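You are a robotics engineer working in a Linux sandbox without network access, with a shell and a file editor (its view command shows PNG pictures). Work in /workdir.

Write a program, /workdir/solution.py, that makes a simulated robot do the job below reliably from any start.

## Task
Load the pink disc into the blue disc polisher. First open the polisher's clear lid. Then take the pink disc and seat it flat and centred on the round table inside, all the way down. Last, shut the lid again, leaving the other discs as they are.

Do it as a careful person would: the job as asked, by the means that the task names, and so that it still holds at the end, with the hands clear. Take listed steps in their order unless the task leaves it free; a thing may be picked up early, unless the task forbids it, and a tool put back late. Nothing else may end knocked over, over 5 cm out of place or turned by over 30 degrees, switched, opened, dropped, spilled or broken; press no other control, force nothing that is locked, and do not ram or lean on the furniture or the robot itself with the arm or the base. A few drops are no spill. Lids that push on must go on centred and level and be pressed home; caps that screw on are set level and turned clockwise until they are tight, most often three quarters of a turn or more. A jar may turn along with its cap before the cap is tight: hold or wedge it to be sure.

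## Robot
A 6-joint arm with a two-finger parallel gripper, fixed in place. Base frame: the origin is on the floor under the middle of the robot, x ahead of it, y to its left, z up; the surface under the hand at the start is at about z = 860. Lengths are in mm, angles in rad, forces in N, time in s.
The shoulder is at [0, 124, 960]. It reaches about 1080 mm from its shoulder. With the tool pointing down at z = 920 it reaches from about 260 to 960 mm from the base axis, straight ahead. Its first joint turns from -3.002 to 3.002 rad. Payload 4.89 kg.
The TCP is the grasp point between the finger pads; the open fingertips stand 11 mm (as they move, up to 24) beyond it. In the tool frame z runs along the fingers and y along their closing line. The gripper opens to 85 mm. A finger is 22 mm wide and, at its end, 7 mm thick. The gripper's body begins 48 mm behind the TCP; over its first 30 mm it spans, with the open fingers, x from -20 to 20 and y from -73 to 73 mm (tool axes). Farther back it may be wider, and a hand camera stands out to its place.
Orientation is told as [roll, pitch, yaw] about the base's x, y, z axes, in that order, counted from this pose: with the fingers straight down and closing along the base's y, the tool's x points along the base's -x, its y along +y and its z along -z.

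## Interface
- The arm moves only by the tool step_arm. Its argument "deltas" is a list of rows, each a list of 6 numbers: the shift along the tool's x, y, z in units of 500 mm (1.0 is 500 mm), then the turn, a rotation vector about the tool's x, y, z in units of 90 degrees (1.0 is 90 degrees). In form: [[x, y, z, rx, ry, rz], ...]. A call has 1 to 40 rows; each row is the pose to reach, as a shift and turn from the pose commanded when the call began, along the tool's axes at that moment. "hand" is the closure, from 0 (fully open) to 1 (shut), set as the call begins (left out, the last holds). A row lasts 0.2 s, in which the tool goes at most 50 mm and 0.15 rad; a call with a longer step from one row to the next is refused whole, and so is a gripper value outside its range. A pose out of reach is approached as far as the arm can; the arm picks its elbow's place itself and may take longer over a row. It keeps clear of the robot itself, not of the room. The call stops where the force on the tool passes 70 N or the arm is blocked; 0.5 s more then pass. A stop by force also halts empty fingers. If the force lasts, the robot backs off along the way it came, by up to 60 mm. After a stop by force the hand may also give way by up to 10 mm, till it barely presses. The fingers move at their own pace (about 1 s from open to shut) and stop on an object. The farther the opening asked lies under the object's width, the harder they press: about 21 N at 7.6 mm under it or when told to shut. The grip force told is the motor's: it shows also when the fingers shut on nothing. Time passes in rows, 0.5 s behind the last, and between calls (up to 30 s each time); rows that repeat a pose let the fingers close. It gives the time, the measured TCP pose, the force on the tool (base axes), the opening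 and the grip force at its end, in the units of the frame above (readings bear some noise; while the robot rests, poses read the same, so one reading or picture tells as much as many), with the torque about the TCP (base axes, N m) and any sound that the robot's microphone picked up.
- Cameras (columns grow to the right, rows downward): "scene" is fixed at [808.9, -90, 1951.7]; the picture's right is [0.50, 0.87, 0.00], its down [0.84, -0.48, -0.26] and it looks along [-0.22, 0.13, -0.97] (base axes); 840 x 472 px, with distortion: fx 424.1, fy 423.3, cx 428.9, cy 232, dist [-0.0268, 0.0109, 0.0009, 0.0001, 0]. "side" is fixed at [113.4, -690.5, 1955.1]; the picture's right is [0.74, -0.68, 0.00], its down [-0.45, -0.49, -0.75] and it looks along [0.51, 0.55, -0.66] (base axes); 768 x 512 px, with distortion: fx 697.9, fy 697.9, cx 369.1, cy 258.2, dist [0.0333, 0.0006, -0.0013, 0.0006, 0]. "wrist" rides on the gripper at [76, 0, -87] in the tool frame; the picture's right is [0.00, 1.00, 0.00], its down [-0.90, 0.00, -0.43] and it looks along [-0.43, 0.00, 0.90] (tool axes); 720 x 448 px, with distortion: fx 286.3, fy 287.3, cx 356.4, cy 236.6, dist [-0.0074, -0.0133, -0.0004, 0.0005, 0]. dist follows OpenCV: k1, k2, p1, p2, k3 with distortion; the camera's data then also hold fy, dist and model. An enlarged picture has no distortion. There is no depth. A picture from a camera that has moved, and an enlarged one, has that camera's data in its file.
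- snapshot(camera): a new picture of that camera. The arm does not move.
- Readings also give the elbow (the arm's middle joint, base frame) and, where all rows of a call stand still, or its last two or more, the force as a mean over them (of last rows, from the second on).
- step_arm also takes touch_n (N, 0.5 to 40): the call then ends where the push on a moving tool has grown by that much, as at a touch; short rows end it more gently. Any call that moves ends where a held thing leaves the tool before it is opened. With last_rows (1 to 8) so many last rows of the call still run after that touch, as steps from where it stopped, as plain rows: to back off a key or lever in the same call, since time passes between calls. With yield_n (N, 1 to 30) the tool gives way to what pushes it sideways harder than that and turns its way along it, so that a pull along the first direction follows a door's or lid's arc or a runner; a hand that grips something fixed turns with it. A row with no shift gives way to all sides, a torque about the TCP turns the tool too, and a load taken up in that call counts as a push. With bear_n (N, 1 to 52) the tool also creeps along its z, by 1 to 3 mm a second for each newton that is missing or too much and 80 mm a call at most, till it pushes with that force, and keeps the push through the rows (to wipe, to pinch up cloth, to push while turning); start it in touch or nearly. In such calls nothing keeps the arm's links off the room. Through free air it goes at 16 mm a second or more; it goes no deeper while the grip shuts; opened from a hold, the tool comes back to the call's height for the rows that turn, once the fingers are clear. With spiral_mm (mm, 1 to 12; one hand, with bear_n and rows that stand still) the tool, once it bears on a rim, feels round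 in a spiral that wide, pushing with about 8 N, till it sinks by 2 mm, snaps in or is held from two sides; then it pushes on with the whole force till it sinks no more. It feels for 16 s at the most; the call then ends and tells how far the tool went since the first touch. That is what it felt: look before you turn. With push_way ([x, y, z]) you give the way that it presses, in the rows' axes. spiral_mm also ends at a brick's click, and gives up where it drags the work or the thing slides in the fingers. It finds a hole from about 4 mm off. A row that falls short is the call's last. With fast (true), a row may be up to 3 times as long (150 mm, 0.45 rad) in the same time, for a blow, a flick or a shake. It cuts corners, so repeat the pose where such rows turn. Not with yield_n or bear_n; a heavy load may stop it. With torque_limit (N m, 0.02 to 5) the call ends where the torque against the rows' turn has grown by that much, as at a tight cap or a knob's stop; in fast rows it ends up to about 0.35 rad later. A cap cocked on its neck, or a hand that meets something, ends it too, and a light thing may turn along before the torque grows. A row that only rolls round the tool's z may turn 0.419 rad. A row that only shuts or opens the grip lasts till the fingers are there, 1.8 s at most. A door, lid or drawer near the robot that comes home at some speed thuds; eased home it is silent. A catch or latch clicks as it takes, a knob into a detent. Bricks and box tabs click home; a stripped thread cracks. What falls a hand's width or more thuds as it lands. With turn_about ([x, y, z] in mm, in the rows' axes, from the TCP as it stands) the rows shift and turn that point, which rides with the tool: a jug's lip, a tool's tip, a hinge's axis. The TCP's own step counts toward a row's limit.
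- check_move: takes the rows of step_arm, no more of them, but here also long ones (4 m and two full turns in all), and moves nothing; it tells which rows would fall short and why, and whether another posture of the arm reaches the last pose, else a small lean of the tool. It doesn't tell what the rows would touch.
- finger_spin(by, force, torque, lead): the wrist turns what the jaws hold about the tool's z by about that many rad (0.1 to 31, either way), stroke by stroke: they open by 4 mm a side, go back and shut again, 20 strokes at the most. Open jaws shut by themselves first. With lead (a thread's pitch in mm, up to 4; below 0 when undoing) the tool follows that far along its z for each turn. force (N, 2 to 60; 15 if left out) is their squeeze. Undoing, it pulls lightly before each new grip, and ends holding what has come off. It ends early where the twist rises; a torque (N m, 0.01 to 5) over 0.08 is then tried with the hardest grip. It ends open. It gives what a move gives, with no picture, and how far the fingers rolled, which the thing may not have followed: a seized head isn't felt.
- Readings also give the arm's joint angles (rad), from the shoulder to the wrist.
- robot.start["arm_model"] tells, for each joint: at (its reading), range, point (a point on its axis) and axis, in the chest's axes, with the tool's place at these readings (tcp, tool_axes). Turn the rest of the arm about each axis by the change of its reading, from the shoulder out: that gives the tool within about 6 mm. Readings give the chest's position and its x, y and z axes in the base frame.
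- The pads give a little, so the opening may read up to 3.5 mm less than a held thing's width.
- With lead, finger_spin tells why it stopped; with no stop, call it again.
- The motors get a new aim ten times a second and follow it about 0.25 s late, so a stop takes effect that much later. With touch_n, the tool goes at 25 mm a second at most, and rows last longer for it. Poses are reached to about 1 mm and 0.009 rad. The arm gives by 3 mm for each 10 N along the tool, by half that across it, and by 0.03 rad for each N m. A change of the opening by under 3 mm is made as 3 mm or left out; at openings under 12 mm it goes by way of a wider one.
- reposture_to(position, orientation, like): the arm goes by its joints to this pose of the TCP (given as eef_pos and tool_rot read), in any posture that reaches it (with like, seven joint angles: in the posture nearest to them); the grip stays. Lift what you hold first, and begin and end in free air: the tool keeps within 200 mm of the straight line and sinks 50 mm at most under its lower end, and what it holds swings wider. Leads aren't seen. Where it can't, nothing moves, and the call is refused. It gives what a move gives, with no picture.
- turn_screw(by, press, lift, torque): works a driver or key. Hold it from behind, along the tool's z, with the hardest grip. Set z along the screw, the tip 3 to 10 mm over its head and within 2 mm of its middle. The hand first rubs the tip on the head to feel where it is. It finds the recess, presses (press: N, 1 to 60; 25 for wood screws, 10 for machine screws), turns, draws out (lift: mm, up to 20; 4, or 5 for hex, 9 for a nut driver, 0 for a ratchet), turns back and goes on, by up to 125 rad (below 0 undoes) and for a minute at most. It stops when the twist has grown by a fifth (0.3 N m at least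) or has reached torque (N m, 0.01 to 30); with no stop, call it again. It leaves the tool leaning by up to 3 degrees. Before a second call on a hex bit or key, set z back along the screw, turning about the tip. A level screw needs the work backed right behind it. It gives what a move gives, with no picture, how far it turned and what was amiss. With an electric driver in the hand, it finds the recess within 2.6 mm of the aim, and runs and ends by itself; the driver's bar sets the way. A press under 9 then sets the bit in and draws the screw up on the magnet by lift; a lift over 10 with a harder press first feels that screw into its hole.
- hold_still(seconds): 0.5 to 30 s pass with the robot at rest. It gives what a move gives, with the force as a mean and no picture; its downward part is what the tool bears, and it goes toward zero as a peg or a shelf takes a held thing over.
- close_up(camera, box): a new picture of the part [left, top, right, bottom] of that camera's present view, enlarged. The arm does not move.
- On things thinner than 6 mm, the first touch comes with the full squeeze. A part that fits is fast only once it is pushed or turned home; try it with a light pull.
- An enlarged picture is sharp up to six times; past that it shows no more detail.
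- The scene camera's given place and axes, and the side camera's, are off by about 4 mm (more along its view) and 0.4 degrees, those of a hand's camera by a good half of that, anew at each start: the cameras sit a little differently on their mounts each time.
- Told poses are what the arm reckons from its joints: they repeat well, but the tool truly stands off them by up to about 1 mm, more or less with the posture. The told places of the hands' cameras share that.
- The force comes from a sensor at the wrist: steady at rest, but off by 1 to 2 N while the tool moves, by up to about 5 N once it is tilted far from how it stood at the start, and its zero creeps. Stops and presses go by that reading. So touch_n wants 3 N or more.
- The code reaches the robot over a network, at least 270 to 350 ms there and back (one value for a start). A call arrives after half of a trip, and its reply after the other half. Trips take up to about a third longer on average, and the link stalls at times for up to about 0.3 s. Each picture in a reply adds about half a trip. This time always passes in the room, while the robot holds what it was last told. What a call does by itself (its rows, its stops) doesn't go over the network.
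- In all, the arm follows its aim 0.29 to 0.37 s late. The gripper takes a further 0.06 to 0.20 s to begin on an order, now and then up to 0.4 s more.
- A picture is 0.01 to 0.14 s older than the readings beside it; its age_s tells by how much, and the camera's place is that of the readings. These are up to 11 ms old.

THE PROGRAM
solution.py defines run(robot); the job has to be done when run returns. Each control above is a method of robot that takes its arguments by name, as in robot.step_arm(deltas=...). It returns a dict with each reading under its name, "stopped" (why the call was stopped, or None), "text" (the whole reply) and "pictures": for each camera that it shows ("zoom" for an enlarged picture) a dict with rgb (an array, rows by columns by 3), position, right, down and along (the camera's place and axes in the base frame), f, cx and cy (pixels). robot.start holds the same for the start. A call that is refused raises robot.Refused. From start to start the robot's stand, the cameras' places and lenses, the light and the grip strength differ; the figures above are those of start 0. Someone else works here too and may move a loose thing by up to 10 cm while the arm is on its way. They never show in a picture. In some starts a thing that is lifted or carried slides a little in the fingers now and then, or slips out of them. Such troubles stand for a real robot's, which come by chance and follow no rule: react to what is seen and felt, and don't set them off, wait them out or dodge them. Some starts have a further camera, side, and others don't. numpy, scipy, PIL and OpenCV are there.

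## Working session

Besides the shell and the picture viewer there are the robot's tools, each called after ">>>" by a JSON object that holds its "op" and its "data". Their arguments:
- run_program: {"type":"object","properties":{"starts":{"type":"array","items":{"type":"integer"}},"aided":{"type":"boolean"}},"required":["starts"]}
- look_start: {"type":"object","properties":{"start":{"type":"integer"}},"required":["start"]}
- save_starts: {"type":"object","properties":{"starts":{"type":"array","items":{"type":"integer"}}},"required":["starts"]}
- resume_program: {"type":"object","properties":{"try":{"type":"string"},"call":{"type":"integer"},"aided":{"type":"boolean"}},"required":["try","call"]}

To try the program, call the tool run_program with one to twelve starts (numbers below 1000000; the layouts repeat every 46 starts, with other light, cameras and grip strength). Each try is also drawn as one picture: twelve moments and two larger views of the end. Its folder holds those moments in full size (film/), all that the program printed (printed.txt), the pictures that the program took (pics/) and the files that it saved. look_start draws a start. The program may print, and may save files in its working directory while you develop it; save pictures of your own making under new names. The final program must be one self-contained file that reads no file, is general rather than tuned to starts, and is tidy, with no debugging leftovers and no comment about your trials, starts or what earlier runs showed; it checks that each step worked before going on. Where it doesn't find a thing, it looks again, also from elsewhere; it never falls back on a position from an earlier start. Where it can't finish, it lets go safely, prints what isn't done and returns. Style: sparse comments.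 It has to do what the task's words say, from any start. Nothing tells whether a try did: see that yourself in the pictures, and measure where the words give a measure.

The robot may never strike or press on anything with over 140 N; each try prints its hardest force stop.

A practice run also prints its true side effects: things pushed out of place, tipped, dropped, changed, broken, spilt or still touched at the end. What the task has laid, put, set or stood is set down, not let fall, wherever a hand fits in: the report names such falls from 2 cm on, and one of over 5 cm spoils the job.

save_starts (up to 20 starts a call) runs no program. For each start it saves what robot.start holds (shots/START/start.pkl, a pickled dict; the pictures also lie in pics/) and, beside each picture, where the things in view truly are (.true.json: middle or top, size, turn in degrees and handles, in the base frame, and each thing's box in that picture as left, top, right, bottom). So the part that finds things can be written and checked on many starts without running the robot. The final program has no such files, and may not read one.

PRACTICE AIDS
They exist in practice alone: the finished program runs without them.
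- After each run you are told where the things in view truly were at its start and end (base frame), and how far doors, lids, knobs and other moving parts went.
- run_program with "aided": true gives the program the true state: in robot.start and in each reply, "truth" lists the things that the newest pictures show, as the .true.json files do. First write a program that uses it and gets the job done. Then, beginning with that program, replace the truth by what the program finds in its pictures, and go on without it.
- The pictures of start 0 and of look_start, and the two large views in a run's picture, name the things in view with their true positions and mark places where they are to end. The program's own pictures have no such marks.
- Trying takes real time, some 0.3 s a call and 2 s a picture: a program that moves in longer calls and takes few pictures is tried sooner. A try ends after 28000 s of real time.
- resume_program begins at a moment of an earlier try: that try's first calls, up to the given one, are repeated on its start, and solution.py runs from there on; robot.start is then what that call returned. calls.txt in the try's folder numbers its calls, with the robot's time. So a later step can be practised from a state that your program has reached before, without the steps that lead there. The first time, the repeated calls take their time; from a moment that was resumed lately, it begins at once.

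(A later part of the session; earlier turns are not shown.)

>>> {"op": "run_program", "data": {"starts": [9,10,11,12,13,14,15,16,17,18], "aided": true}}

```text
start 9: the program ran to its end; ended at 170 s after 79 calls; force stops 0; side effects: none; picture: runs/015_start9/film.png
truly, at the start (base frame, mm): disc polisher lid middle [747.0, 153.0, 940.0], turned to -0.0 degrees (shut 0.0, open 100.0); disc middle [832.0, -157.0, 926.0], turned -45.0 degrees; disc polisher well top [750.0, 156.0, 917.0], turned -45.0 degrees; disc copier copy key middle [450.0, 308.0, 1037.0], slid to -0.0 (shut 0.0, open 3.0); disc copier verify key middle [506.0, 252.0, 1037.0], slid to -0.0 (shut 0.0, open 3.0); disc copier upper tray middle [516.0, 318.0, 968.0], slid to 0.0 (shut 0.0, open 150.0); slide scanner scan key middle [271.0, 486.0, 974.0], slid to -0.0 (shut 0.0, open 3.0); disc copier middle [566.0, 368.0, 980.0], turned -45.0 degrees; slide scanner film switch middle [274.0, 418.0, 894.0], turned to -0.0 degrees (shut 0.0, open 40.0); disc copier lower tray middle [516.0, 318.0, 898.0], slid to 0.0 (shut 0.0, open 150.0)
truly, at the end (base frame, mm): disc polisher lid middle [747.0, 153.0, 940.0], turned to -0.0 degrees (shut 0.0, open 100.0); disc middle [751.0, 155.0, 918.0], turned -179.0 degrees; disc polisher well top [749.0, 156.0, 917.0], turned -45.0 degrees; disc copier verify key middle [506.0, 252.0, 1037.0], slid to -0.0 (shut 0.0, open 3.0); disc polisher repair key middle [638.0, 115.0, 939.0], slid to -0.0 (shut 0.0, open 3.0); disc polisher clean key middle [709.0, 44.0, 939.0], slid to -0.0 (shut 0.0, open 3.0); disc copier copy key middle [450.0, 308.0, 1037.0], slid to -0.0 (shut 0.0, open 3.0); disc copier upper tray middle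 [516.0, 318.0, 968.0], slid to 0.0 (shut 0.0, open 150.0); disc polisher middle [735.0, 142.0, 897.0], turned -45.0 degrees; disc copier middle [566.0, 368.0, 980.0], turned -45.0 degrees; disc copier lower tray middle [516.0, 318.0, 898.0], slid to 0.0 (shut 0.0, open 150.0); disc copier plug middle [752.0, 455.0, 955.0], turned -45.0 degrees; disc middle [800.0, -187.0, 926.0], turned -45.0 degrees; disc middle [764.0, -214.0, 925.0], turned -46.0 degrees; disc middle [865.0, -125.0, 926.0], turned -45.0 degrees; disc middle [897.0, -93.0, 926.0], turned -45.0 degrees
truly, parts that move: disc polisher lid turns from 0 (shut) to 100 (open) degrees: -0 at the start, -0 to 97 on the way, -0 at the end; disc copier copy key slides from 0 (shut) to 3 (open) mm: -0 at the start, -0 to -0 on the way, -0 at the end; disc copier verify key slides from 0 (shut) to 3 (open) mm: -0 at the start, -0 to -0 on the way, -0 at the end; disc copier upper tray slides from 0 (shut) to 150 (open) mm: 0 at the start, 0 to 0 on the way, 0 at the end; slide scanner scan key slides from 0 (shut) to 3 (open) mm: -0 at the start, -0 to -0 on the way, -0 at the end; slide scanner film switch turns from 0 (shut) to 40 (open) degrees: -0 at the start, -0 to -0 on the way, -0 at the end; disc copier lower tray slides from 0 (shut) to 150 (open) mm: 0 at the start, 0 to 0 on the way, 0 at the end; disc polisher repair key slides from 0 (shut) to 3 (open) mm: -0 at the start, -0 to -0 on the way, -0 at the end

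start 10: the program ran to its end; ended at 133 s after 58 calls; force stops 0; side effects: none; picture: runs/015_start10/film.png
truly, at the start (base frame, mm): disc polisher lid middle [747.0, 83.0, 940.0], turned to -0.0 degrees (shut 0.0, open 100.0); disc middle [833.0, -228.0, 926.0], turned -45.0 degrees; disc polisher well top [750.0, 85.0, 917.0], turned -45.0 degrees; disc copier verify key middle [506.0, 181.0, 1037.0], slid to -0.0 (shut 0.0, open 3.0); disc copier copy key middle [450.0, 238.0, 1037.0], slid to -0.0 (shut 0.0, open 3.0); disc polisher repair key middle [638.0, 44.0, 939.0], slid to -0.0 (shut 0.0, open 3.0); disc polisher clean key middle [709.0, -27.0, 939.0], slid to -0.0 (shut 0.0, open 3.0); disc copier upper tray middle [516.0, 248.0, 968.0], slid to 0.0 (shut 0.0, open 150.0); disc copier middle [566.0, 297.0, 980.0], turned -45.0 degrees
truly, at the end (base frame, mm): disc polisher lid middle [747.0, 83.0, 940.0], turned to -0.0 degrees (shut 0.0, open 100.0); disc middle [748.0, 84.0, 918.0], turned -180.0 degrees; disc polisher well top [750.0, 85.0, 917.0], turned -45.0 degrees; disc copier verify key middle [506.0, 181.0, 1037.0], slid to -0.0 (shut 0.0, open 3.0); disc polisher repair key middle [638.0, 44.0, 939.0], slid to -0.0 (shut 0.0, open 3.0); disc copier copy key middle [450.0, 238.0, 1037.0], slid to -0.0 (shut 0.0, open 3.0); disc polisher clean key middle [709.0, -27.0, 939.0], slid to -0.0 (shut 0.0, open 3.0); disc copier upper tray middle [516.0, 248.0, 968.0], slid to 0.0 (shut 0.0, open 150.0); disc polisher middle [735.0, 71.0, 897.0], turned -45.0 degrees; disc copier middle [566.0, 297.0, 980.0], turned -45.0 degrees; disc copier lower tray middle [516.0, 248.0, 898.0], slid to 0.0 (shut 0.0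, open 150.0); disc copier plug middle [752.0, 384.0, 955.0], turned -45.0 degrees; disc middle [801.0, -260.0, 926.0], turned -45.0 degrees; disc middle [864.0, -196.0, 926.0], turned -45.0 degrees; disc middle [769.0, -292.0, 926.0], turned -45.0 degrees; disc middle [896.0, -164.0, 926.0], turned -45.0 degrees
truly, parts that move: disc polisher lid turns from 0 (shut) to 100 (open) degrees: -0 at the start, -0 to 97 on the way, -0 at the end; disc copier verify key slides from 0 (shut) to 3 (open) mm: -0 at the start, -0 to -0 on the way, -0 at the end; disc copier copy key slides from 0 (shut) to 3 (open) mm: -0 at the start, -0 to -0 on the way, -0 at the end; disc polisher repair key slides from 0 (shut) to 3 (open) mm: -0 at the start, -0 to -0 on the way, -0 at the end; disc polisher clean key slides from 0 (shut) to 3 (open) mm: -0 at the start, -0 to -0 on the way, -0 at the end; disc copier upper tray slides from 0 (shut) to 150 (open) mm: 0 at the start, 0 to 0 on the way, 0 at the end; disc copier lower tray slides from 0 (shut) to 150 (open) mm: 0 at the start, 0 to 0 on the way, 0 at the end; disc polisher table turns from 0 (shut) to 360 (open) degrees: 0 at the start, -1.3 to 0 on the way, -1.3 at the end

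start 11: the program ran to its end; ended at 134 s after 58 calls; force stops 0; side effects: none; picture: runs/015_start11/film.png
truly, at the start (base frame, mm): disc polisher lid middle [782.0, 189.0, 940.0], turned to -0.0 degrees (shut 0.0, open 100.0); disc middle [868.0, -122.0, 926.0], turned -45.0 degrees; disc polisher well top [785.0, 191.0, 917.0], turned -45.0 degrees
truly, at the end (base frame, mm): disc polisher lid middle [782.0, 189.0, 940.0], turned to -0.0 degrees (shut 0.0, open 100.0); disc middle [784.0, 189.0, 918.0], turned -180.0 degrees; disc polisher well top [785.0, 191.0, 917.0], turned -45.0 degrees; disc copier verify key middle [542.0, 287.0, 1037.0], slid to -0.0 (shut 0.0, open 3.0); disc polisher repair key middle [673.0, 150.0, 939.0], slid to -0.0 (shut 0.0, open 3.0); disc polisher clean key middle [744.0, 79.0, 939.0], slid to -0.0 (shut 0.0, open 3.0); disc copier copy key middle [485.0, 344.0, 1037.0], slid to -0.0 (shut 0.0, open 3.0); disc copier upper tray middle [552.0, 354.0, 968.0], slid to 0.0 (shut 0.0, open 150.0); disc polisher middle [771.0, 177.0, 897.0], turned -45.0 degrees; disc copier middle [601.0, 403.0, 980.0], turned -45.0 degrees; disc copier lower tray middle [552.0, 354.0, 898.0], slid to 0.0 (shut 0.0, open 150.0); disc copier plug middle [787.0, 490.0, 955.0], turned -45.0 degrees; disc middle [836.0, -154.0, 926.0], turned -45.0 degrees; disc middle [900.0, -90.0, 926.0], turned -45.0 degrees; disc middle [804.0, -186.0, 926.0], turned -45.0 degrees; disc middle [931.0, -58.0, 926.0], turned -45.0 degrees
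truly, parts that move: disc polisher lid turns from 0 (shut) to 100 (open) degrees: -0 at the start, -0 to 96.6 on the way, -0 at the end; disc polisher repair key slides from 0 (shut) to 3 (open) mm: -0 at the start, -0 to -0 on the way, -0 at the end; disc copier verify key slides from 0 (shut) to 3 (open) mm: -0 at the start, -0 to -0 on the way, -0 at the end; disc polisher clean key slides from 0 (shut) to 3 (open) mm: -0 at the start, -0 to -0 on the way, -0 at the end; disc copier upper tray slides from 0 (shut) to 150 (open) mm: 0 at the start, 0 to 0 on the way, 0 at the end; disc copier copy key slides from 0 (shut) to 3 (open) mm: -0 at the start, -0 to -0 on the way, -0 at the end; disc copier lower tray slides from 0 (shut) to 150 (open) mm: 0 at the start, 0 to 0 on the way, 0 at the end; disc polisher table turns from 0 (shut) to 360 (open) degrees: -0 at the start, -0.1 to -0 on the way, -0.1 at the end

start 12: the program ran to its end; ended at 141 s after 59 calls; force stops 0; side effects: none; picture: runs/015_start12/film.png
truly, at the start (base frame, mm): disc polisher lid middle [782.0, 118.0, 940.0], turned to -0.0 degrees (shut 0.0, open 100.0); disc middle [868.0, -193.0, 926.0], turned -45.0 degrees; disc polisher well top [785.0, 120.0, 917.0], turned -45.0 degrees; disc copier copy key middle [485.0, 273.0, 1037.0], slid to -0.0 (shut 0.0, open 3.0); disc copier verify key middle [542.0, 216.0, 1037.0], slid to -0.0 (shut 0.0, open 3.0); disc copier upper tray middle [552.0, 283.0, 968.0], slid to 0.0 (shut 0.0, open 150.0); slide scanner scan key middle [306.0, 450.0, 974.0], slid to -0.0 (shut 0.0, open 3.0); disc copier middle [601.0, 332.0, 980.0], turned -45.0 degrees; slide scanner film switch middle [309.0, 383.0, 894.0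], turned to -0.0 degrees (shut 0.0, open 40.0); disc copier lower tray middle [552.0, 283.0, 898.0], slid to 0.0 (shut 0.0, open 150.0); photo slide middle [165.0, 349.0, 891.0], turned -45.0 degrees; slide scanner middle [346.0, 460.0, 915.0], turned -45.0 degrees; photo slide middle [188.0, 372.0, 891.0], turned -45.0 degrees; photo slide middle [143.0, 327.0, 891.0], turned -45.0 degrees; photo slide middle [211.0, 395.0, 891.0], turned -45.0 degrees; slide holder middle [177.0, 361.0, 870.0], turned -45.0 degrees
truly, at the end (base frame, mm): disc polisher lid middle [782.0, 118.0, 940.0], turned to -0.0 degrees (shut 0.0, open 100.0); disc middle [785.0, 119.0, 918.0], turned 165.0 degrees; disc polisher well top [785.0, 120.0, 917.0], turned -45.0 degrees; disc copier verify key middle [542.0, 216.0, 1037.0], slid to -0.0 (shut 0.0, open 3.0); disc polisher repair key middle [673.0, 79.0, 939.0], slid to -0.0 (shut 0.0, open 3.0); disc polisher clean key middle [744.0, 8.0, 939.0], slid to -0.0 (shut 0.0, open 3.0); disc copier copy key middle [485.0, 273.0, 1037.0], slid to -0.0 (shut 0.0, open 3.0); disc copier upper tray middle [552.0, 283.0, 968.0], slid to 0.0 (shut 0.0, open 150.0); disc polisher middle [771.0, 106.0, 897.0], turned -45.0 degrees; disc copier middle [601.0, 332.0, 980.0], turned -45.0 degrees; disc copier lower tray middle [552.0, 283.0, 898.0], slid to 0.0 (shut 0.0, open 150.0); disc copier plug middle [787.0, 419.0, 955.0], turned -45.0 degrees; disc middle [836.0, -225.0, 926.0], turned -45.0 degrees; disc middle [900.0, -161.0, 926.0], turned -45.0 degrees; disc middle [804.0, -257.0, 926.0], turned -45.0 degrees; disc middle [931.0, -129.0, 926.0], turned -45.0 degrees
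truly, parts that move: disc polisher lid turns from 0 (shut) to 100 (open) degrees: -0 at the start, -0 to 96.5 on the way, -0 at the end; disc copier copy key slides from 0 (shut) to 3 (open) mm: -0 at the start, -0 to -0 on the way, -0 at the end; disc copier verify key slides from 0 (shut) to 3 (open) mm: -0 at the start, -0 to -0 on the way, -0 at the end; disc copier upper tray slides from 0 (shut) to 150 (open) mm: 0 at the start, 0 to 0 on the way, 0 at the end; slide scanner scan key slides from 0 (shut) to 3 (open) mm: -0 at the start, -0 to -0 on the way, -0 at the end; slide scanner film switch turns from 0 (shut) to 40 (open) degrees: -0 at the start, -0 to -0 on the way, -0 at the end; disc copier lower tray slides from 0 (shut) to 150 (open) mm: 0 at the start, 0 to 0 on the way, 0 at the end; disc polisher repair key slides from 0 (shut) to 3 (open) mm: -0 at the start, -0 to -0 on the way, -0 at the end

start 13: the program ran to its end; ended at 149 s after 65 calls; force stops 0; side effects: none; picture: runs/015_start13/film.png
truly, at the start (base frame, mm): disc polisher lid middle [712.0, 118.0, 940.0], turned to -0.0 degrees (shut 0.0, open 100.0); disc middle [797.0, -193.0, 926.0], turned -45.0 degrees; disc polisher well top [714.0, 120.0, 917.0], turned -45.0 degrees; disc copier copy key middle [415.0, 273.0, 1037.0], slid to -0.0 (shut 0.0, open 3.0); disc copier verify key middle [471.0, 216.0, 1037.0], slid to -0.0 (shut 0.0, open 3.0); disc copier upper tray middle [481.0, 283.0, 968.0], slid to 0.0 (shut 0.0, open 150.0); disc copier middle [531.0, 332.0, 980.0], turned -45.0 degrees; slide scanner scan key middle [236.0, 450.0, 974.0], slid to -0.0 (shut 0.0, open 3.0); disc copier lower tray middle [481.0, 283.0, 898.0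], slid to 0.0 (shut 0.0, open 150.0); slide scanner film switch middle [239.0, 383.0, 894.0], turned to -0.0 degrees (shut 0.0, open 40.0); slide scanner middle [276.0, 460.0, 915.0], turned -45.0 degrees; disc polisher repair key middle [603.0, 79.0, 939.0], slid to -0.0 (shut 0.0, open 3.0); photo slide middle [140.0, 395.0, 891.0], turned -45.0 degrees; photo slide middle [118.0, 372.0, 891.0], turned -45.0 degrees; photo slide middle [95.0, 349.0, 891.0], turned -45.0 degrees; photo slide middle [72.0, 327.0, 891.0], turned -45.0 degrees
truly, at the end (base frame, mm): disc polisher lid middle [712.0, 118.0, 940.0], turned to -0.0 degrees (shut 0.0, open 100.0); disc middle [714.0, 120.0, 918.0], turned -180.0 degrees; disc polisher well top [714.0, 120.0, 917.0], turned -45.0 degrees; disc copier verify key middle [471.0, 216.0, 1037.0], slid to -0.0 (shut 0.0, open 3.0); disc polisher repair key middle [603.0, 79.0, 939.0], slid to -0.0 (shut 0.0, open 3.0); disc polisher clean key middle [673.0, 8.0, 939.0], slid to -0.0 (shut 0.0, open 3.0); disc copier copy key middle [415.0, 273.0, 1037.0], slid to -0.0 (shut 0.0, open 3.0); disc copier upper tray middle [481.0, 283.0, 968.0], slid to 0.0 (shut 0.0, open 150.0); disc polisher middle [700.0, 106.0, 897.0], turned -45.0 degrees; disc copier middle [531.0, 332.0, 980.0], turned -45.0 degrees; disc copier lower tray middle [481.0, 283.0, 898.0], slid to 0.0 (shut 0.0, open 150.0); disc copier plug middle [717.0, 419.0, 955.0], turned -45.0 degrees; disc middle [765.0, -225.0, 926.0], turned -45.0 degrees; disc middle [829.0, -161.0, 926.0], turned -45.0 degrees; disc middle [734.0, -257.0, 926.0], turned -45.0 degrees; disc middle [861.0, -129.0, 926.0], turned -45.0 degrees
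truly, parts that move: disc polisher lid turns from 0 (shut) to 100 (open) degrees: -0 at the start, -0 to 96.5 on the way, -0 at the end; disc copier copy key slides from 0 (shut) to 3 (open) mm: -0 at the start, -0 to -0 on the way, -0 at the end; disc copier verify key slides from 0 (shut) to 3 (open) mm: -0 at the start, -0 to -0 on the way, -0 at the end; disc copier upper tray slides from 0 (shut) to 150 (open) mm: 0 at the start, 0 to 0 on the way, 0 at the end; slide scanner scan key slides from 0 (shut) to 3 (open) mm: -0 at the start, -0 to -0 on the way, -0 at the end; disc copier lower tray slides from 0 (shut) to 150 (open) mm: 0 at the start, 0 to 0 on the way, 0 at the end; slide scanner film switch turns from 0 (shut) to 40 (open) degrees: -0 at the start, -0 to -0 on the way, -0 at the end; disc polisher repair key slides from 0 (shut) to 3 (open) mm: -0 at the start, -0 to -0 on the way, -0 at the end

start 14: the program ran to its end; ended at 137 s after 58 calls; force stops 0; side effects: none; picture: runs/015_start14/film.png
truly, at the start (base frame, mm): disc polisher lid middle [747.0, 153.0, 940.0], turned to -0.0 degrees (shut 0.0, open 100.0); disc middle [832.0, -157.0, 926.0], turned -45.0 degrees; disc polisher well top [750.0, 156.0, 917.0], turned -45.0 degrees
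truly, at the end (base frame, mm): disc polisher lid middle [747.0, 153.0, 940.0], turned to -0.0 degrees (shut 0.0, open 100.0); disc middle [750.0, 154.0, 918.0], turned -180.0 degrees; disc polisher well top [750.0, 156.0, 917.0], turned -45.0 degrees; disc copier verify key middle [506.0, 252.0, 1037.0], slid to -0.0 (shut 0.0, open 3.0); disc polisher repair key middle [638.0, 115.0, 939.0], slid to -0.0 (shut 0.0, open 3.0); disc polisher clean key middle [709.0, 44.0, 939.0], slid to -0.0 (shut 0.0, open 3.0); disc copier copy key middle [450.0, 308.0, 1037.0], slid to -0.0 (shut 0.0, open 3.0); disc copier upper tray middle [516.0, 318.0, 968.0], slid to 0.0 (shut 0.0, open 150.0); disc polisher middle [735.0, 142.0, 897.0], turned -45.0 degrees; disc copier middle [566.0, 368.0, 980.0], turned -45.0 degrees; disc copier lower tray middle [516.0, 318.0, 898.0], slid to 0.0 (shut 0.0, open 150.0); disc copier plug middle [752.0, 455.0, 955.0], turned -45.0 degrees; disc middle [801.0, -189.0, 926.0], turned -45.0 degrees; disc middle [864.0, -126.0, 926.0], turned -45.0 degrees; disc middle [769.0, -221.0, 926.0], turned -45.0 degrees; disc middle [896.0, -94.0, 926.0], turned -45.0 degrees
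truly, parts that move: disc polisher lid turns from 0 (shut) to 100 (open) degrees: -0 at the start, -0 to 97.1 on the way, -0 at the end; disc polisher repair key slides from 0 (shut) to 3 (open) mm: -0 at the start, -0 to -0 on the way, -0 at the end; disc copier verify key slides from 0 (shut) to 3 (open) mm: -0 at the start, -0 to -0 on the way, -0 at the end; disc polisher clean key slides from 0 (shut) to 3 (open) mm: -0 at the start, -0 to -0 on the way, -0 at the end; disc copier upper tray slides from 0 (shut) to 150 (open) mm: 0 at the start, 0 to 0 on the way, 0 at the end; disc copier copy key slides from 0 (shut) to 3 (open) mm: -0 at the start, -0 to -0 on the way, -0 at the end; disc copier lower tray slides from 0 (shut) to 150 (open) mm: 0 at the start, 0 to 0 on the way, 0 at the end; disc polisher table turns from 0 (shut) to 360 (open) degrees: -0 at the start, -0.2 to -0 on the way, -0.2 at the end

start 15: the program ran to its end; ended at 77 s after 38 calls; force stops 0; side effects: none; picture: runs/015_start15/film.png
truly, at the start (base frame, mm): disc polisher lid middle [747.0, 82.0, 940.0], turned to -0.0 degrees (shut 0.0, open 100.0); disc middle [833.0, -228.0, 926.0], turned -45.0 degrees; disc polisher well top [750.0, 85.0, 917.0], turned -45.0 degrees; disc copier verify key middle [506.0, 181.0, 1037.0], slid to -0.0 (shut 0.0, open 3.0); disc copier copy key middle [450.0, 238.0, 1037.0], slid to -0.0 (shut 0.0, open 3.0); disc copier upper tray middle [517.0, 248.0, 968.0], slid to 0.0 (shut 0.0, open 150.0); disc polisher repair key middle [638.0, 44.0, 939.0], slid to -0.0 (shut 0.0, open 3.0); disc copier middle [566.0, 297.0, 980.0], turned -45.0 degrees; disc copier lower tray middle [517.0, 248.0, 898.0],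 slid to 0.0 (shut 0.0, open 150.0); disc polisher clean key middle [709.0, -27.0, 939.0], slid to -0.0 (shut 0.0, open 3.0); disc polisher middle [736.0, 71.0, 897.0], turned -45.0 degrees
truly, at the end (base frame, mm): disc polisher lid middle [814.0, 149.0, 1019.0], turned to 96.0 degrees (shut 0.0, open 100.0); disc middle [833.0, -227.0, 926.0], turned -45.0 degrees; disc polisher well top [750.0, 85.0, 917.0], turned -45.0 degrees; disc middle [864.0, -196.0, 926.0], turned -45.0 degrees; disc middle [801.0, -260.0, 926.0], turned -45.0 degrees; disc middle [896.0, -165.0, 926.0], turned -45.0 degrees; disc middle [769.0, -292.0, 926.0], turned -45.0 degrees; disc stand middle [835.0, -226.0, 880.0], turned -45.0 degrees; disc polisher clean key middle [709.0, -27.0, 939.0], slid to -0.0 (shut 0.0, open 3.0); disc case middle [1200.0, -343.0, 1095.0], turned -45.0 degrees; disc polisher repair key middle [638.0, 44.0, 939.0], slid to -0.0 (shut 0.0, open 3.0); disc polisher table middle [750.0, 85.0, 914.0], turned to -0.0 degrees (shut 0.0, open 360.0); disc polisher middle [736.0, 71.0, 897.0], turned -45.0 degrees; disc case middle [1213.0, -354.0, 1095.0], turned -45.0 degrees; disc case middle [1225.0, -365.0, 1095.0], turned -45.0 degrees; disc case middle [1225.0, -388.0, 1095.0], turned -45.0 degrees
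truly, parts that move: disc polisher lid turns from 0 (shut) to 100 (open) degrees: -0 at the start, -0 to 96.5 on the way, 96 at the end; disc copier verify key slides from 0 (shut) to 3 (open) mm: -0 at the start, -0 to -0 on the way, -0 at the end; disc copier copy key slides from 0 (shut) to 3 (open) mm: -0 at the start, -0 to -0 on the way, -0 at the end; disc copier upper tray slides from 0 (shut) to 150 (open) mm: 0 at the start, 0 to 0 on the way, 0 at the end; disc polisher repair key slides from 0 (shut) to 3 (open) mm: -0 at the start, -0 to -0 on the way, -0 at the end; disc copier lower tray slides from 0 (shut) to 150 (open) mm: 0 at the start, 0 to 0 on the way, 0 at the end; disc polisher clean key slides from 0 (shut) to 3 (open) mm: -0 at the start, -0 to -0 on the way, -0 at the end; disc polisher table turns from 0 (shut) to 360 (open) degrees: -0 at the start, -0 to -0 on the way, -0 at the end
Not done: seat the disc the arm was stopped on its way

start 16: the program ran to its end; ended at 135 s after 58 calls; force stops 0; side effects: none; picture: runs/015_start16/film.png
truly, at the start (base frame, mm): disc polisher lid middle [782.0, 189.0, 940.0], turned to -0.0 degrees (shut 0.0, open 100.0); disc middle [868.0, -122.0, 926.0], turned -45.0 degrees; disc polisher well top [785.0, 191.0, 917.0], turned -45.0 degrees; disc copier copy key middle [485.0, 344.0, 1037.0], slid to -0.0 (shut 0.0, open 3.0); slide scanner scan key middle [306.0, 521.0, 974.0], slid to -0.0 (shut 0.0, open 3.0); disc copier verify key middle [542.0, 287.0, 1037.0], slid to -0.0 (shut 0.0, open 3.0); slide scanner film switch middle [309.0, 454.0, 894.0], turned to -0.0 degrees (shut 0.0, open 40.0); photo slide middle [188.0, 443.0, 891.0], turned -45.0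 degrees; slide scanner middle [346.0, 530.0, 915.0], turned -45.0 degrees; disc copier upper tray middle [552.0, 354.0, 968.0], slid to 0.0 (shut 0.0, open 150.0); photo slide middle [211.0, 465.0, 891.0], turned -45.0 degrees; photo slide middle [165.0, 420.0, 891.0], turned -45.0 degrees; photo slide middle [143.0, 397.0, 891.0], turned -45.0 degrees; slide holder middle [177.0, 431.0, 870.0], turned -45.0 degrees; reel recorder take-up reel middle [186.0, 714.0, 1130.0], turned to 0.0 degrees (shut 0.0, open 360.0); disc copier middle [601.0, 403.0, 980.0], turned -45.0 degrees
truly, at the end (base frame, mm): disc polisher lid middle [782.0, 189.0, 940.0], turned to -0.0 degrees (shut 0.0, open 100.0); disc middle [786.0, 190.0, 918.0], turned -180.0 degrees; disc polisher well top [785.0, 191.0, 917.0], turned -45.0 degrees; disc copier verify key middle [542.0, 287.0, 1037.0], slid to -0.0 (shut 0.0, open 3.0); disc polisher repair key middle [673.0, 150.0, 939.0], slid to -0.0 (shut 0.0, open 3.0); disc polisher clean key middle [744.0, 80.0, 939.0], slid to -0.0 (shut 0.0, open 3.0); disc copier copy key middle [485.0, 344.0, 1037.0], slid to -0.0 (shut 0.0, open 3.0); disc copier upper tray middle [552.0, 354.0, 968.0], slid to 0.0 (shut 0.0, open 150.0); disc polisher middle [771.0, 177.0, 897.0], turned -45.0 degrees; disc copier middle [601.0, 403.0, 980.0], turned -45.0 degrees; disc copier lower tray middle [552.0, 354.0, 898.0], slid to 0.0 (shut 0.0, open 150.0); disc copier plug middle [787.0, 490.0, 955.0], turned -45.0 degrees; disc middle [836.0, -154.0, 926.0], turned -45.0 degrees; disc middle [900.0, -90.0, 926.0], turned -45.0 degrees; disc middle [804.0, -186.0, 926.0], turned -45.0 degrees; disc middle [931.0, -58.0, 926.0], turned -45.0 degrees
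truly, parts that move: disc polisher lid turns from 0 (shut) to 100 (open) degrees: -0 at the start, -0 to 97.3 on the way, -0 at the end; disc copier copy key slides from 0 (shut) to 3 (open) mm: -0 at the start, -0 to -0 on the way, -0 at the end; slide scanner scan key slides from 0 (shut) to 3 (open) mm: -0 at the start, -0 to -0 on the way, -0 at the end; disc copier verify key slides from 0 (shut) to 3 (open) mm: -0 at the start, -0 to -0 on the way, -0 at the end; slide scanner film switch turns from 0 (shut) to 40 (open) degrees: -0 at the start, -0 to -0 on the way, -0 at the end; disc copier upper tray slides from 0 (shut) to 150 (open) mm: 0 at the start, 0 to 0 on the way, 0 at the end; reel recorder take-up reel turns from 0 (shut) to 360 (open) degrees: 0 at the start, 0 to 0 on the way, 0 at the end; disc polisher repair key slides from 0 (shut) to 3 (open) mm: -0 at the start, -0 to -0 on the way, -0 at the end

start 17: the program ran to its end; ended at 138 s after 59 calls; force stops 0; side effects: none; picture: runs/015_start17/film.png
truly, at the start (base frame, mm): disc polisher lid middle [782.0, 118.0, 940.0], turned to -0.0 degrees (shut 0.0, open 100.0); disc middle [868.0, -193.0, 926.0], turned -45.0 degrees; disc polisher well top [785.0, 120.0, 917.0], turned -45.0 degrees; disc polisher repair key middle [673.0, 79.0, 939.0], slid to -0.0 (shut 0.0, open 3.0); disc polisher clean key middle [744.0, 8.0, 939.0], slid to -0.0 (shut 0.0, open 3.0); disc copier verify key middle [542.0, 216.0, 1037.0], slid to -0.0 (shut 0.0, open 3.0); disc middle [804.0, -256.0, 926.0], turned -45.0 degrees; disc middle [836.0, -225.0, 926.0], turned -45.0 degrees; disc copier copy key middle [485.0, 273.0, 1037.0], slid to -0.0 (shut 0.0, open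 3.0)
truly, at the end (base frame, mm): disc polisher lid middle [782.0, 118.0, 940.0], turned to -0.0 degrees (shut 0.0, open 100.0); disc middle [785.0, 120.0, 918.0], turned 166.0 degrees; disc polisher well top [785.0, 120.0, 917.0], turned -45.0 degrees; disc copier verify key middle [542.0, 216.0, 1037.0], slid to -0.0 (shut 0.0, open 3.0); disc polisher repair key middle [673.0, 79.0, 939.0], slid to -0.0 (shut 0.0, open 3.0); disc copier copy key middle [485.0, 273.0, 1037.0], slid to -0.0 (shut 0.0, open 3.0); disc polisher clean key middle [744.0, 9.0, 939.0], slid to -0.0 (shut 0.0, open 3.0); disc copier upper tray middle [552.0, 283.0, 968.0], slid to 0.0 (shut 0.0, open 150.0); disc polisher middle [771.0, 106.0, 897.0], turned -45.0 degrees; disc copier middle [601.0, 332.0, 980.0], turned -45.0 degrees; disc copier lower tray middle [552.0, 283.0, 898.0], slid to 0.0 (shut 0.0, open 150.0); disc middle [831.0, -218.0, 925.0], turned -46.0 degrees; disc copier plug middle [787.0, 419.0, 955.0], turned -45.0 degrees; disc middle [799.0, -250.0, 925.0], turned -46.0 degrees; disc middle [900.0, -161.0, 926.0], turned -45.0 degrees; disc polisher cord middle [936.0, 202.0, 876.0]
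truly, parts that move: disc polisher lid turns from 0 (shut) to 100 (open) degrees: -0 at the start, -0 to 97.5 on the way, -0 at the end; disc polisher repair key slides from 0 (shut) to 3 (open) mm: -0 at the start, -0 to -0 on the way, -0 at the end; disc polisher clean key slides from 0 (shut) to 3 (open) mm: -0 at the start, -0 to -0 on the way, -0 at the end; disc copier verify key slides from 0 (shut) to 3 (open) mm: -0 at the start, -0 to -0 on the way, -0 at the end; disc copier copy key slides from 0 (shut) to 3 (open) mm: -0 at the start, -0 to -0 on the way, -0 at the end; disc copier upper tray slides from 0 (shut) to 150 (open) mm: 0 at the start, 0 to 0 on the way, 0 at the end; disc copier lower tray slides from 0 (shut) to 150 (open) mm: 0 at the start, 0 to 0 on the way, 0 at the end; disc polisher table turns from 0 (shut) to 360 (open) degrees: -0 at the start, -0.5 to -0 on the way, -0.3 at the end

start 18: the program ran to its end; ended at 129 s after 58 calls; force stops 0; side effects: none; picture: runs/015_start18/film.png
truly, at the start (base frame, mm): disc polisher lid middle [712.0, 118.0, 940.0], turned to -0.0 degrees (shut 0.0, open 100.0); disc middle [797.0, -193.0, 926.0], turned -45.0 degrees; disc polisher well top [714.0, 120.0, 917.0], turned -45.0 degrees; disc copier verify key middle [471.0, 217.0, 1037.0], slid to -0.0 (shut 0.0, open 3.0); disc copier copy key middle [414.0, 273.0, 1037.0], slid to -0.0 (shut 0.0, open 3.0); disc copier upper tray middle [481.0, 283.0, 968.0], slid to 0.0 (shut 0.0, open 150.0); disc polisher repair key middle [603.0, 79.0, 939.0], slid to -0.0 (shut 0.0, open 3.0); disc copier middle [530.0, 333.0, 980.0], turned -45.0 degrees
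truly, at the end (base frame, mm): disc polisher lid middle [712.0, 118.0, 940.0], turned to -0.0 degrees (shut 0.0, open 100.0); disc middle [715.0, 121.0, 918.0], turned -179.0 degrees; disc polisher well top [714.0, 120.0, 917.0], turned -45.0 degrees; disc copier verify key middle [471.0, 217.0, 1037.0], slid to -0.0 (shut 0.0, open 3.0); disc polisher repair key middle [603.0, 79.0, 939.0], slid to -0.0 (shut 0.0, open 3.0); disc polisher clean key middle [673.0, 9.0, 939.0], slid to -0.0 (shut 0.0, open 3.0); disc copier copy key middle [414.0, 273.0, 1037.0], slid to -0.0 (shut 0.0, open 3.0); disc copier upper tray middle [481.0, 283.0, 968.0], slid to 0.0 (shut 0.0, open 150.0); disc polisher middle [700.0, 106.0, 897.0], turned -45.0 degrees; disc copier middle [530.0, 333.0, 980.0], turned -45.0 degrees; disc copier lower tray middle [481.0, 283.0, 898.0], slid to 0.0 (shut 0.0, open 150.0); disc copier plug middle [716.0, 420.0, 955.0], turned -45.0 degrees; disc middle [765.0, -224.0, 926.0], turned -45.0 degrees; disc middle [829.0, -161.0, 926.0], turned -45.0 degrees; disc middle [734.0, -256.0, 926.0], turned -45.0 degrees; disc middle [861.0, -129.0, 926.0], turned -45.0 degrees
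truly, parts that move: disc polisher lid turns from 0 (shut) to 100 (open) degrees: -0 at the start, -0 to 97.5 on the way, -0 at the end; disc copier verify key slides from 0 (shut) to 3 (open) mm: -0 at the start, -0 to -0 on the way, -0 at the end; disc copier copy key slides from 0 (shut) to 3 (open) mm: -0 at the start, -0 to -0 on the way, -0 at the end; disc copier upper tray slides from 0 (shut) to 150 (open) mm: 0 at the start, 0 to 0 on the way, 0 at the end; disc polisher repair key slides from 0 (shut) to 3 (open) mm: -0 at the start, -0 to -0 on the way, -0 at the end; disc polisher clean key slides from 0 (shut) to 3 (open) mm: -0 at the start, -0 to -0 on the way, -0 at the end; disc copier lower tray slides from 0 (shut) to 150 (open) mm: 0 at the start, 0 to 0 on the way, 0 at the end; disc polisher table turns from 0 (shut) to 360 (open) degrees: 0 at the start, -0.5 to 0 on the way, -0.5 at the end
```

```bash
cd /workdir/runs; for s in 15 9; do echo == $s; grep -n -A70 "open_lid None" 015_start$s/log.txt | cut -d- -f2- | grep -v "^.*shut_lid\|swing\|leave_bar\|take_bar" | cut -c1-200; done; grep -h "view_polisher True\|measure_table None\|>> disc_offset" 015_start*/log.txt | cut -c1-120
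```

```text
== 15
29:   >> open_lid None 96.56195128814139
25 search_disc 57.1 [ 692.  -283.8 1160.6] f [0.4 1.8 0.9] w 24.1 q6 -1.461  
26 search_disc truth [([833.0, -228.0, 926.0], 93, -45.0)] [96.0]
   >> fit_standing (array([ 833.7, -227.4,  921.7]), array([-0.7, -0.7, -0.1]), np.float64(0.85)) 
28 locate_disc 61.8 [ 741.7 -291.2 1071.7] f [-0.1  0.9  2.1] w 24.1 q6 -2.937  
29 locate_disc truth [([833.0, -228.0, 926.0], 93, -45.0)] [96.0]
   >> fit_standing (array([ 832.1, -227.9,  923.7]), array([-0.7, -0.7, -0.1]), np.float64(0.9166666666666666)) 
30 locate_disc 63.9 [ 793.5 -238.  1041.3] f [0.4 0.9 1.7] w 24.1 q6 -2.845  
31 locate_disc truth [([833.0, -228.0, 926.0], 93, -45.0)] [96.0]
   >> fit_standing (array([ 831.9, -227.8,  923.1]), array([-0.7, -0.7, -0.1]), np.float64(0.95)) 
32 pull_disc 65.9 [ 833.3 -225.6 1040.3] f [0.1 0.4 1.6] w 24.1 q6 -2.8  
33 pull_disc 70.1 [ 834.3 -225.7  965.3] f [-0.2  0.5  1.2] w 24.1 q6 -2.8  
34 pull_disc 71.8 [ 834.3 -225.7  965.4] f [0.  0.3 1.2] w 1.7 q6 -2.8  
35 pull_disc 73.8 [ 834.  -225.5 1014.8] f [0.2 0.1 0.5] w 1.7 q6 -2.8  
36 pull_disc 75.4 [ 833.8 -225.  1085.3] f [-0.5  0.7  0.6] w 0.0 q6 -2.798 stopped in row 4: the held thing left the tool; the commanded pose is  
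   >> pull_disc False 
38 search_disc 77.2 [ 833.2 -225.1 1151.7] f [0.4 1.2 1.1] w 24.1 q6 -2.8  ['out of reach, approached as far as the arm can: row 3 (row 3: joint 3 at its end (1 is at the shoulder); short by 9.0 mm an
== 9
29:   >> open_lid None 96.82606467212518
25 search_disc 57.5 [ 692.5 -213.7 1160.4] f [ 0.   1.1 -0.2] w 24.0 q6 -1.374  
26 search_disc truth [([832.0, -157.0, 926.0], 93, -45.0)] [96.2]
   >> fit_standing (array([ 834.4, -158.1,  923.1]), array([-0.7, -0.7, -0.1]), np.float64(0.8333333333333334)) 
28 locate_disc 62.2 [ 742.2 -220.4 1073. ] f [-0.4  0.9  0.1] w 24.0 q6 -2.848  
29 locate_disc truth [([832.0, -157.0, 926.0], 93, -45.0)] [96.2]
   >> fit_standing (array([ 833.1, -158.4,  924. ]), array([-0.7, -0.7, -0. ]), np.float64(0.9166666666666666)) 
30 locate_disc 64.3 [ 794.4 -168.9 1041.5] f [-1.  -0.3 -0.3] w 24.0 q6 -2.749  
31 locate_disc truth [([832.0, -157.0, 926.0], 93, -45.0)] [96.2]
   >> fit_standing (array([ 832.9, -158. ,  923.6]), array([-0.7, -0.7, -0. ]), np.float64(0.9333333333333333)) 
32 pull_disc 66.2 [ 834.3 -156.5 1041. ] f [-1.1 -0.9 -0.3] w 24.0 q6 -2.714  
33 pull_disc 70.3 [ 834.4 -156.4  965.5] f [-0.6  0.   1.2] w 24.0 q6 -2.714  
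34 pull_disc 71.8 [ 834.4 -156.4  965.6] f [-0.7 -0.2  0.9] w 1.6 q6 -2.714  
35 pull_disc 74.0 [ 835.4 -155.9 1015.7] f [-0.4 -0.5 -0.2] w 0.0 q6 -2.714 stopped in row 5: the held thing left the tool; the commanded pose is  
36 pull_disc 75.8 [ 835.4 -155.9 1015.7] f [-0.4 -0.7 -0.1] w 24.0 q6 -2.714  
37 pull_disc 77.1 [ 834.6 -156.1 1040.7] f [-0.5 -0.4 -0.4] w 24.0 q6 -2.714  
   >> pull_disc False 
39 search_disc 82.2 [ 693.2 -213.1 1160. ] f [-0.2  0.1 -0.3] w 24.0 q6 -1.374  
40 search_disc truth [([837.0, -154.0, 926.0], 88, -45.0)] [96.2]
   >> fit_standing (array([ 837.8, -155.4,  924.7]), array([-0.7, -0.7,  0. ]), np.float64(0.8333333333333334)) 
42 locate_disc 86.9 [ 745.2 -218.  1074.7] f [-1.6  0.6  0.7] w 24.0 q6 -2.843  
43 locate_disc truth [([837.0, -154.0, 926.0], 88, -45.0)] [96.2]
   >> fit_standing (array([ 837.2, -155.5,  924.5]), array([-0.7, -0.7,  0. ]), np.float64(0.9166666666666666)) 
44 locate_disc 88.9 [ 797.6 -165.1 1042.8] f [-1.2  0.4  0.3] w 24.0 q6 -2.744  
45 locate_disc truth [([837.0, -154.0, 926.0], 88, -45.0)] [96.2]
   >> fit_standing (array([ 837.1, -155.1,  924.2]), array([-0.7, -0.7,  0. ]), np.float64(0.9333333333333333)) 
46 pull_disc 90.8 [ 836.5 -155.7 1040.5] f [-0.3 -0.3  0.2] w 24.0 q6 -2.714  
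47 pull_disc 94.8 [ 836.9 -155.3  966.6] f [-0.7 -0.4  0.6] w 24.0 q6 -2.712  
48 pull_disc 96.5 [ 836.7 -155.6  966.7] f [-1.3 -1.   0.7] w 1.6 q6 -2.712  
49 pull_disc 98.4 [ 837.2 -154.9 1015.7] f [ 0.   0.1 -0.7] w 1.6 q6 -2.716  
50 pull_disc 100.4 [ 836.9 -155.7 1126. ] f [ 0.2 -0.1 -0.5] w 1.6 q6 -2.717  
   >> pull_disc True 
51 lay_disc 105.3 [ 750.4  164.2 1133.1] f [-0.3 -0.1 -0.2] w 1.6 q6 0.044  
52 lay_disc 106.8 [ 750.8  163.9 1059.2] f [-0.4 -0.3 -0.3] w 1.9 q6 0.044  
53 lay_disc 111.8 [ 750.6  164.5 1023.7] f [-0.2 -0.3  1.1] w 1.9 q6 0.044 stopped in row 21: the force on the tool changed by as much as was ask 
54 lay_disc 115.1 [749.9 132.9 993.4] f [ 1.3 -0.3 -0.5] w 1.9 q6 -0.346  
55 lay_disc 116.9 [749.8 133.  993.5] f [ 1.2 -0.3 -0.3] w 7.9 q6 -0.346  
56 lay_disc 118.8 [ 749.4  116.2 1008.7] f [ 1.8 -0.5 -1.2] w 7.9 q6 -0.372  
57 lay_disc 120.3 [ 749.4  116.2 1008.6] f [ 1.4 -0.2 -1. ] w 31.9 q6 -0.372  
58 lay_disc 125.3 [750.1 101.7 948.3] f [0.2 0.3 0. ] w 31.9 q6 -0.168  
59 lay_disc 126.8 [749.7  95.6 947.2] f [ 0.7  0.5 -0.9] w 31.9 q6 -0.175  
60 lay_disc 128.5 [ 749.9  154.8 1041.5] f [-0.5 -0.3 -0.1] w 31.9 q6 0.031  
   >> lay_disc True 
61 view_table 129.9 [ 796.1  154.6 1041.7] f [-0.3  0.   0.1] w 31.9 q6 0.028  
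62 view_table truth [([751.0, 154.0, 918.0], 0, -179.0)] [96.3]
   >> disc_offset [ 1.7 -2.1  0. ] 
63 nudge_disc 132.7 [750.   90.6 967.8] f [-2.2  0.6  1.1] w 0.0 q6 0.093  
64 nudge_disc 135.7 [750.1  90.5 938.6] f [-1.9  0.2  1.4] w 0.0 q6 0.091  
65 nudge_disc 138.7 [750.2  96.3 939.1] f [-2.5  0.9  1.5] w 0.0 q6 0.101 stopped in row 10: the force on the tool changed by as much as was ask 
66 nudge_disc 139.8 [749.8  94.  939.2] f [-1.5  1.5  2.7] w 0.0 q6 0.096  
67 nudge_disc 141.6 [ 749.6  128.6 1031.3] f [-1.5 -0.1  0.4] w 0.0 q6 0.154  
68 view_table 143.3 [ 795.9  154.1 1041.5] f [-1.   0.5 -0.1] w 31.9 q6 0.028  
69 view_table truth [([751.0, 155.0, 918.0], 0, -179.0)] [96.3]
   >> disc_offset [ 2.1 -0.4  0. ] 
   >> view_polisher True (array([748.9,  85.4, 917. ]), np.float64(45.0))
   >> measure_table None (array([749.1,  85.6, 917. ]), array([-0.3,  1. ,  1.8]))
   >> disc_offset [-1.5 -0.7  0. ] 
   >> view_polisher True (array([784.9, 189.3, 917. ]), np.float64(45.11692834315732))
   >> measure_table None (array([784.9, 189.4, 917. ]), array([-0.7,  3.2,  2.2]))
   >> disc_offset [-0.7 -1.9  0. ] 
   >> view_polisher True (array([784. , 118.7, 917. ]), np.float64(45.27604400927956))
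   >> measure_table None (array([784.5, 118.9, 917. ]), array([-1. ,  0.3, -1.9]))
   >> disc_offset [ 0.2 -1.3  0. ] 
   >> view_polisher True (array([714.5, 118.8, 917. ]), np.float64(45.00000273207619))
   >> measure_table None (array([714.3, 119.2, 917. ]), array([1.7, 2.5, 1.1]))
   >> disc_offset [-0.3 -3.1  0. ] 
   >> disc_offset [-0.6 -0.4  0. ] 
   >> view_polisher True (array([750.3, 154.3, 917. ]), np.float64(45.0))
   >> measure_table None (array([750.6, 154.4, 917. ]), array([-2. , -0.2,  1.4]))
   >> disc_offset [ 1.  -1.3  0. ] 
   >> view_polisher True (array([748.5,  84.3, 917. ]), np.float64(45.0))
   >> measure_table None (array([749. ,  84.4, 917. ]), array([-2.5,  1.4,  1.5]))
   >> view_polisher True (array([785.6, 190.9, 917. ]), np.float64(45.00000272356505))
   >> measure_table None (array([785.7, 191.4, 917. ]), array([-1. ,  1.5,  1.1]))
   >> disc_offset [ 1.1 -1.   0. ] 
   >> view_polisher True (array([785.5, 121.1, 917. ]), np.float64(44.45905650487838))
   >> measure_table None (array([785.5, 121.2, 917. ]), array([-3.2,  1.5,  4.1]))
   >> disc_offset [ 0.9 -0.7  0. ] 
   >> view_polisher True (array([715. , 120.5, 917. ]), np.float64(45.0))
   >> measure_table None (array([715. , 120.7, 917. ]), array([-2.3,  1.6,  3.1]))
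   >> disc_offset [0.7 0.9 0. ] 
   >> view_polisher True (array([749.9, 154.1, 917. ]), np.float64(45.0))
   >> measure_table None (array([750. , 154.4, 917. ]), array([-3.9,  1.8,  4.3]))
   >> disc_offset [ 1.7 -2.1  0. ] 
   >> disc_offset [ 2.1 -0.4  0. ] 
```

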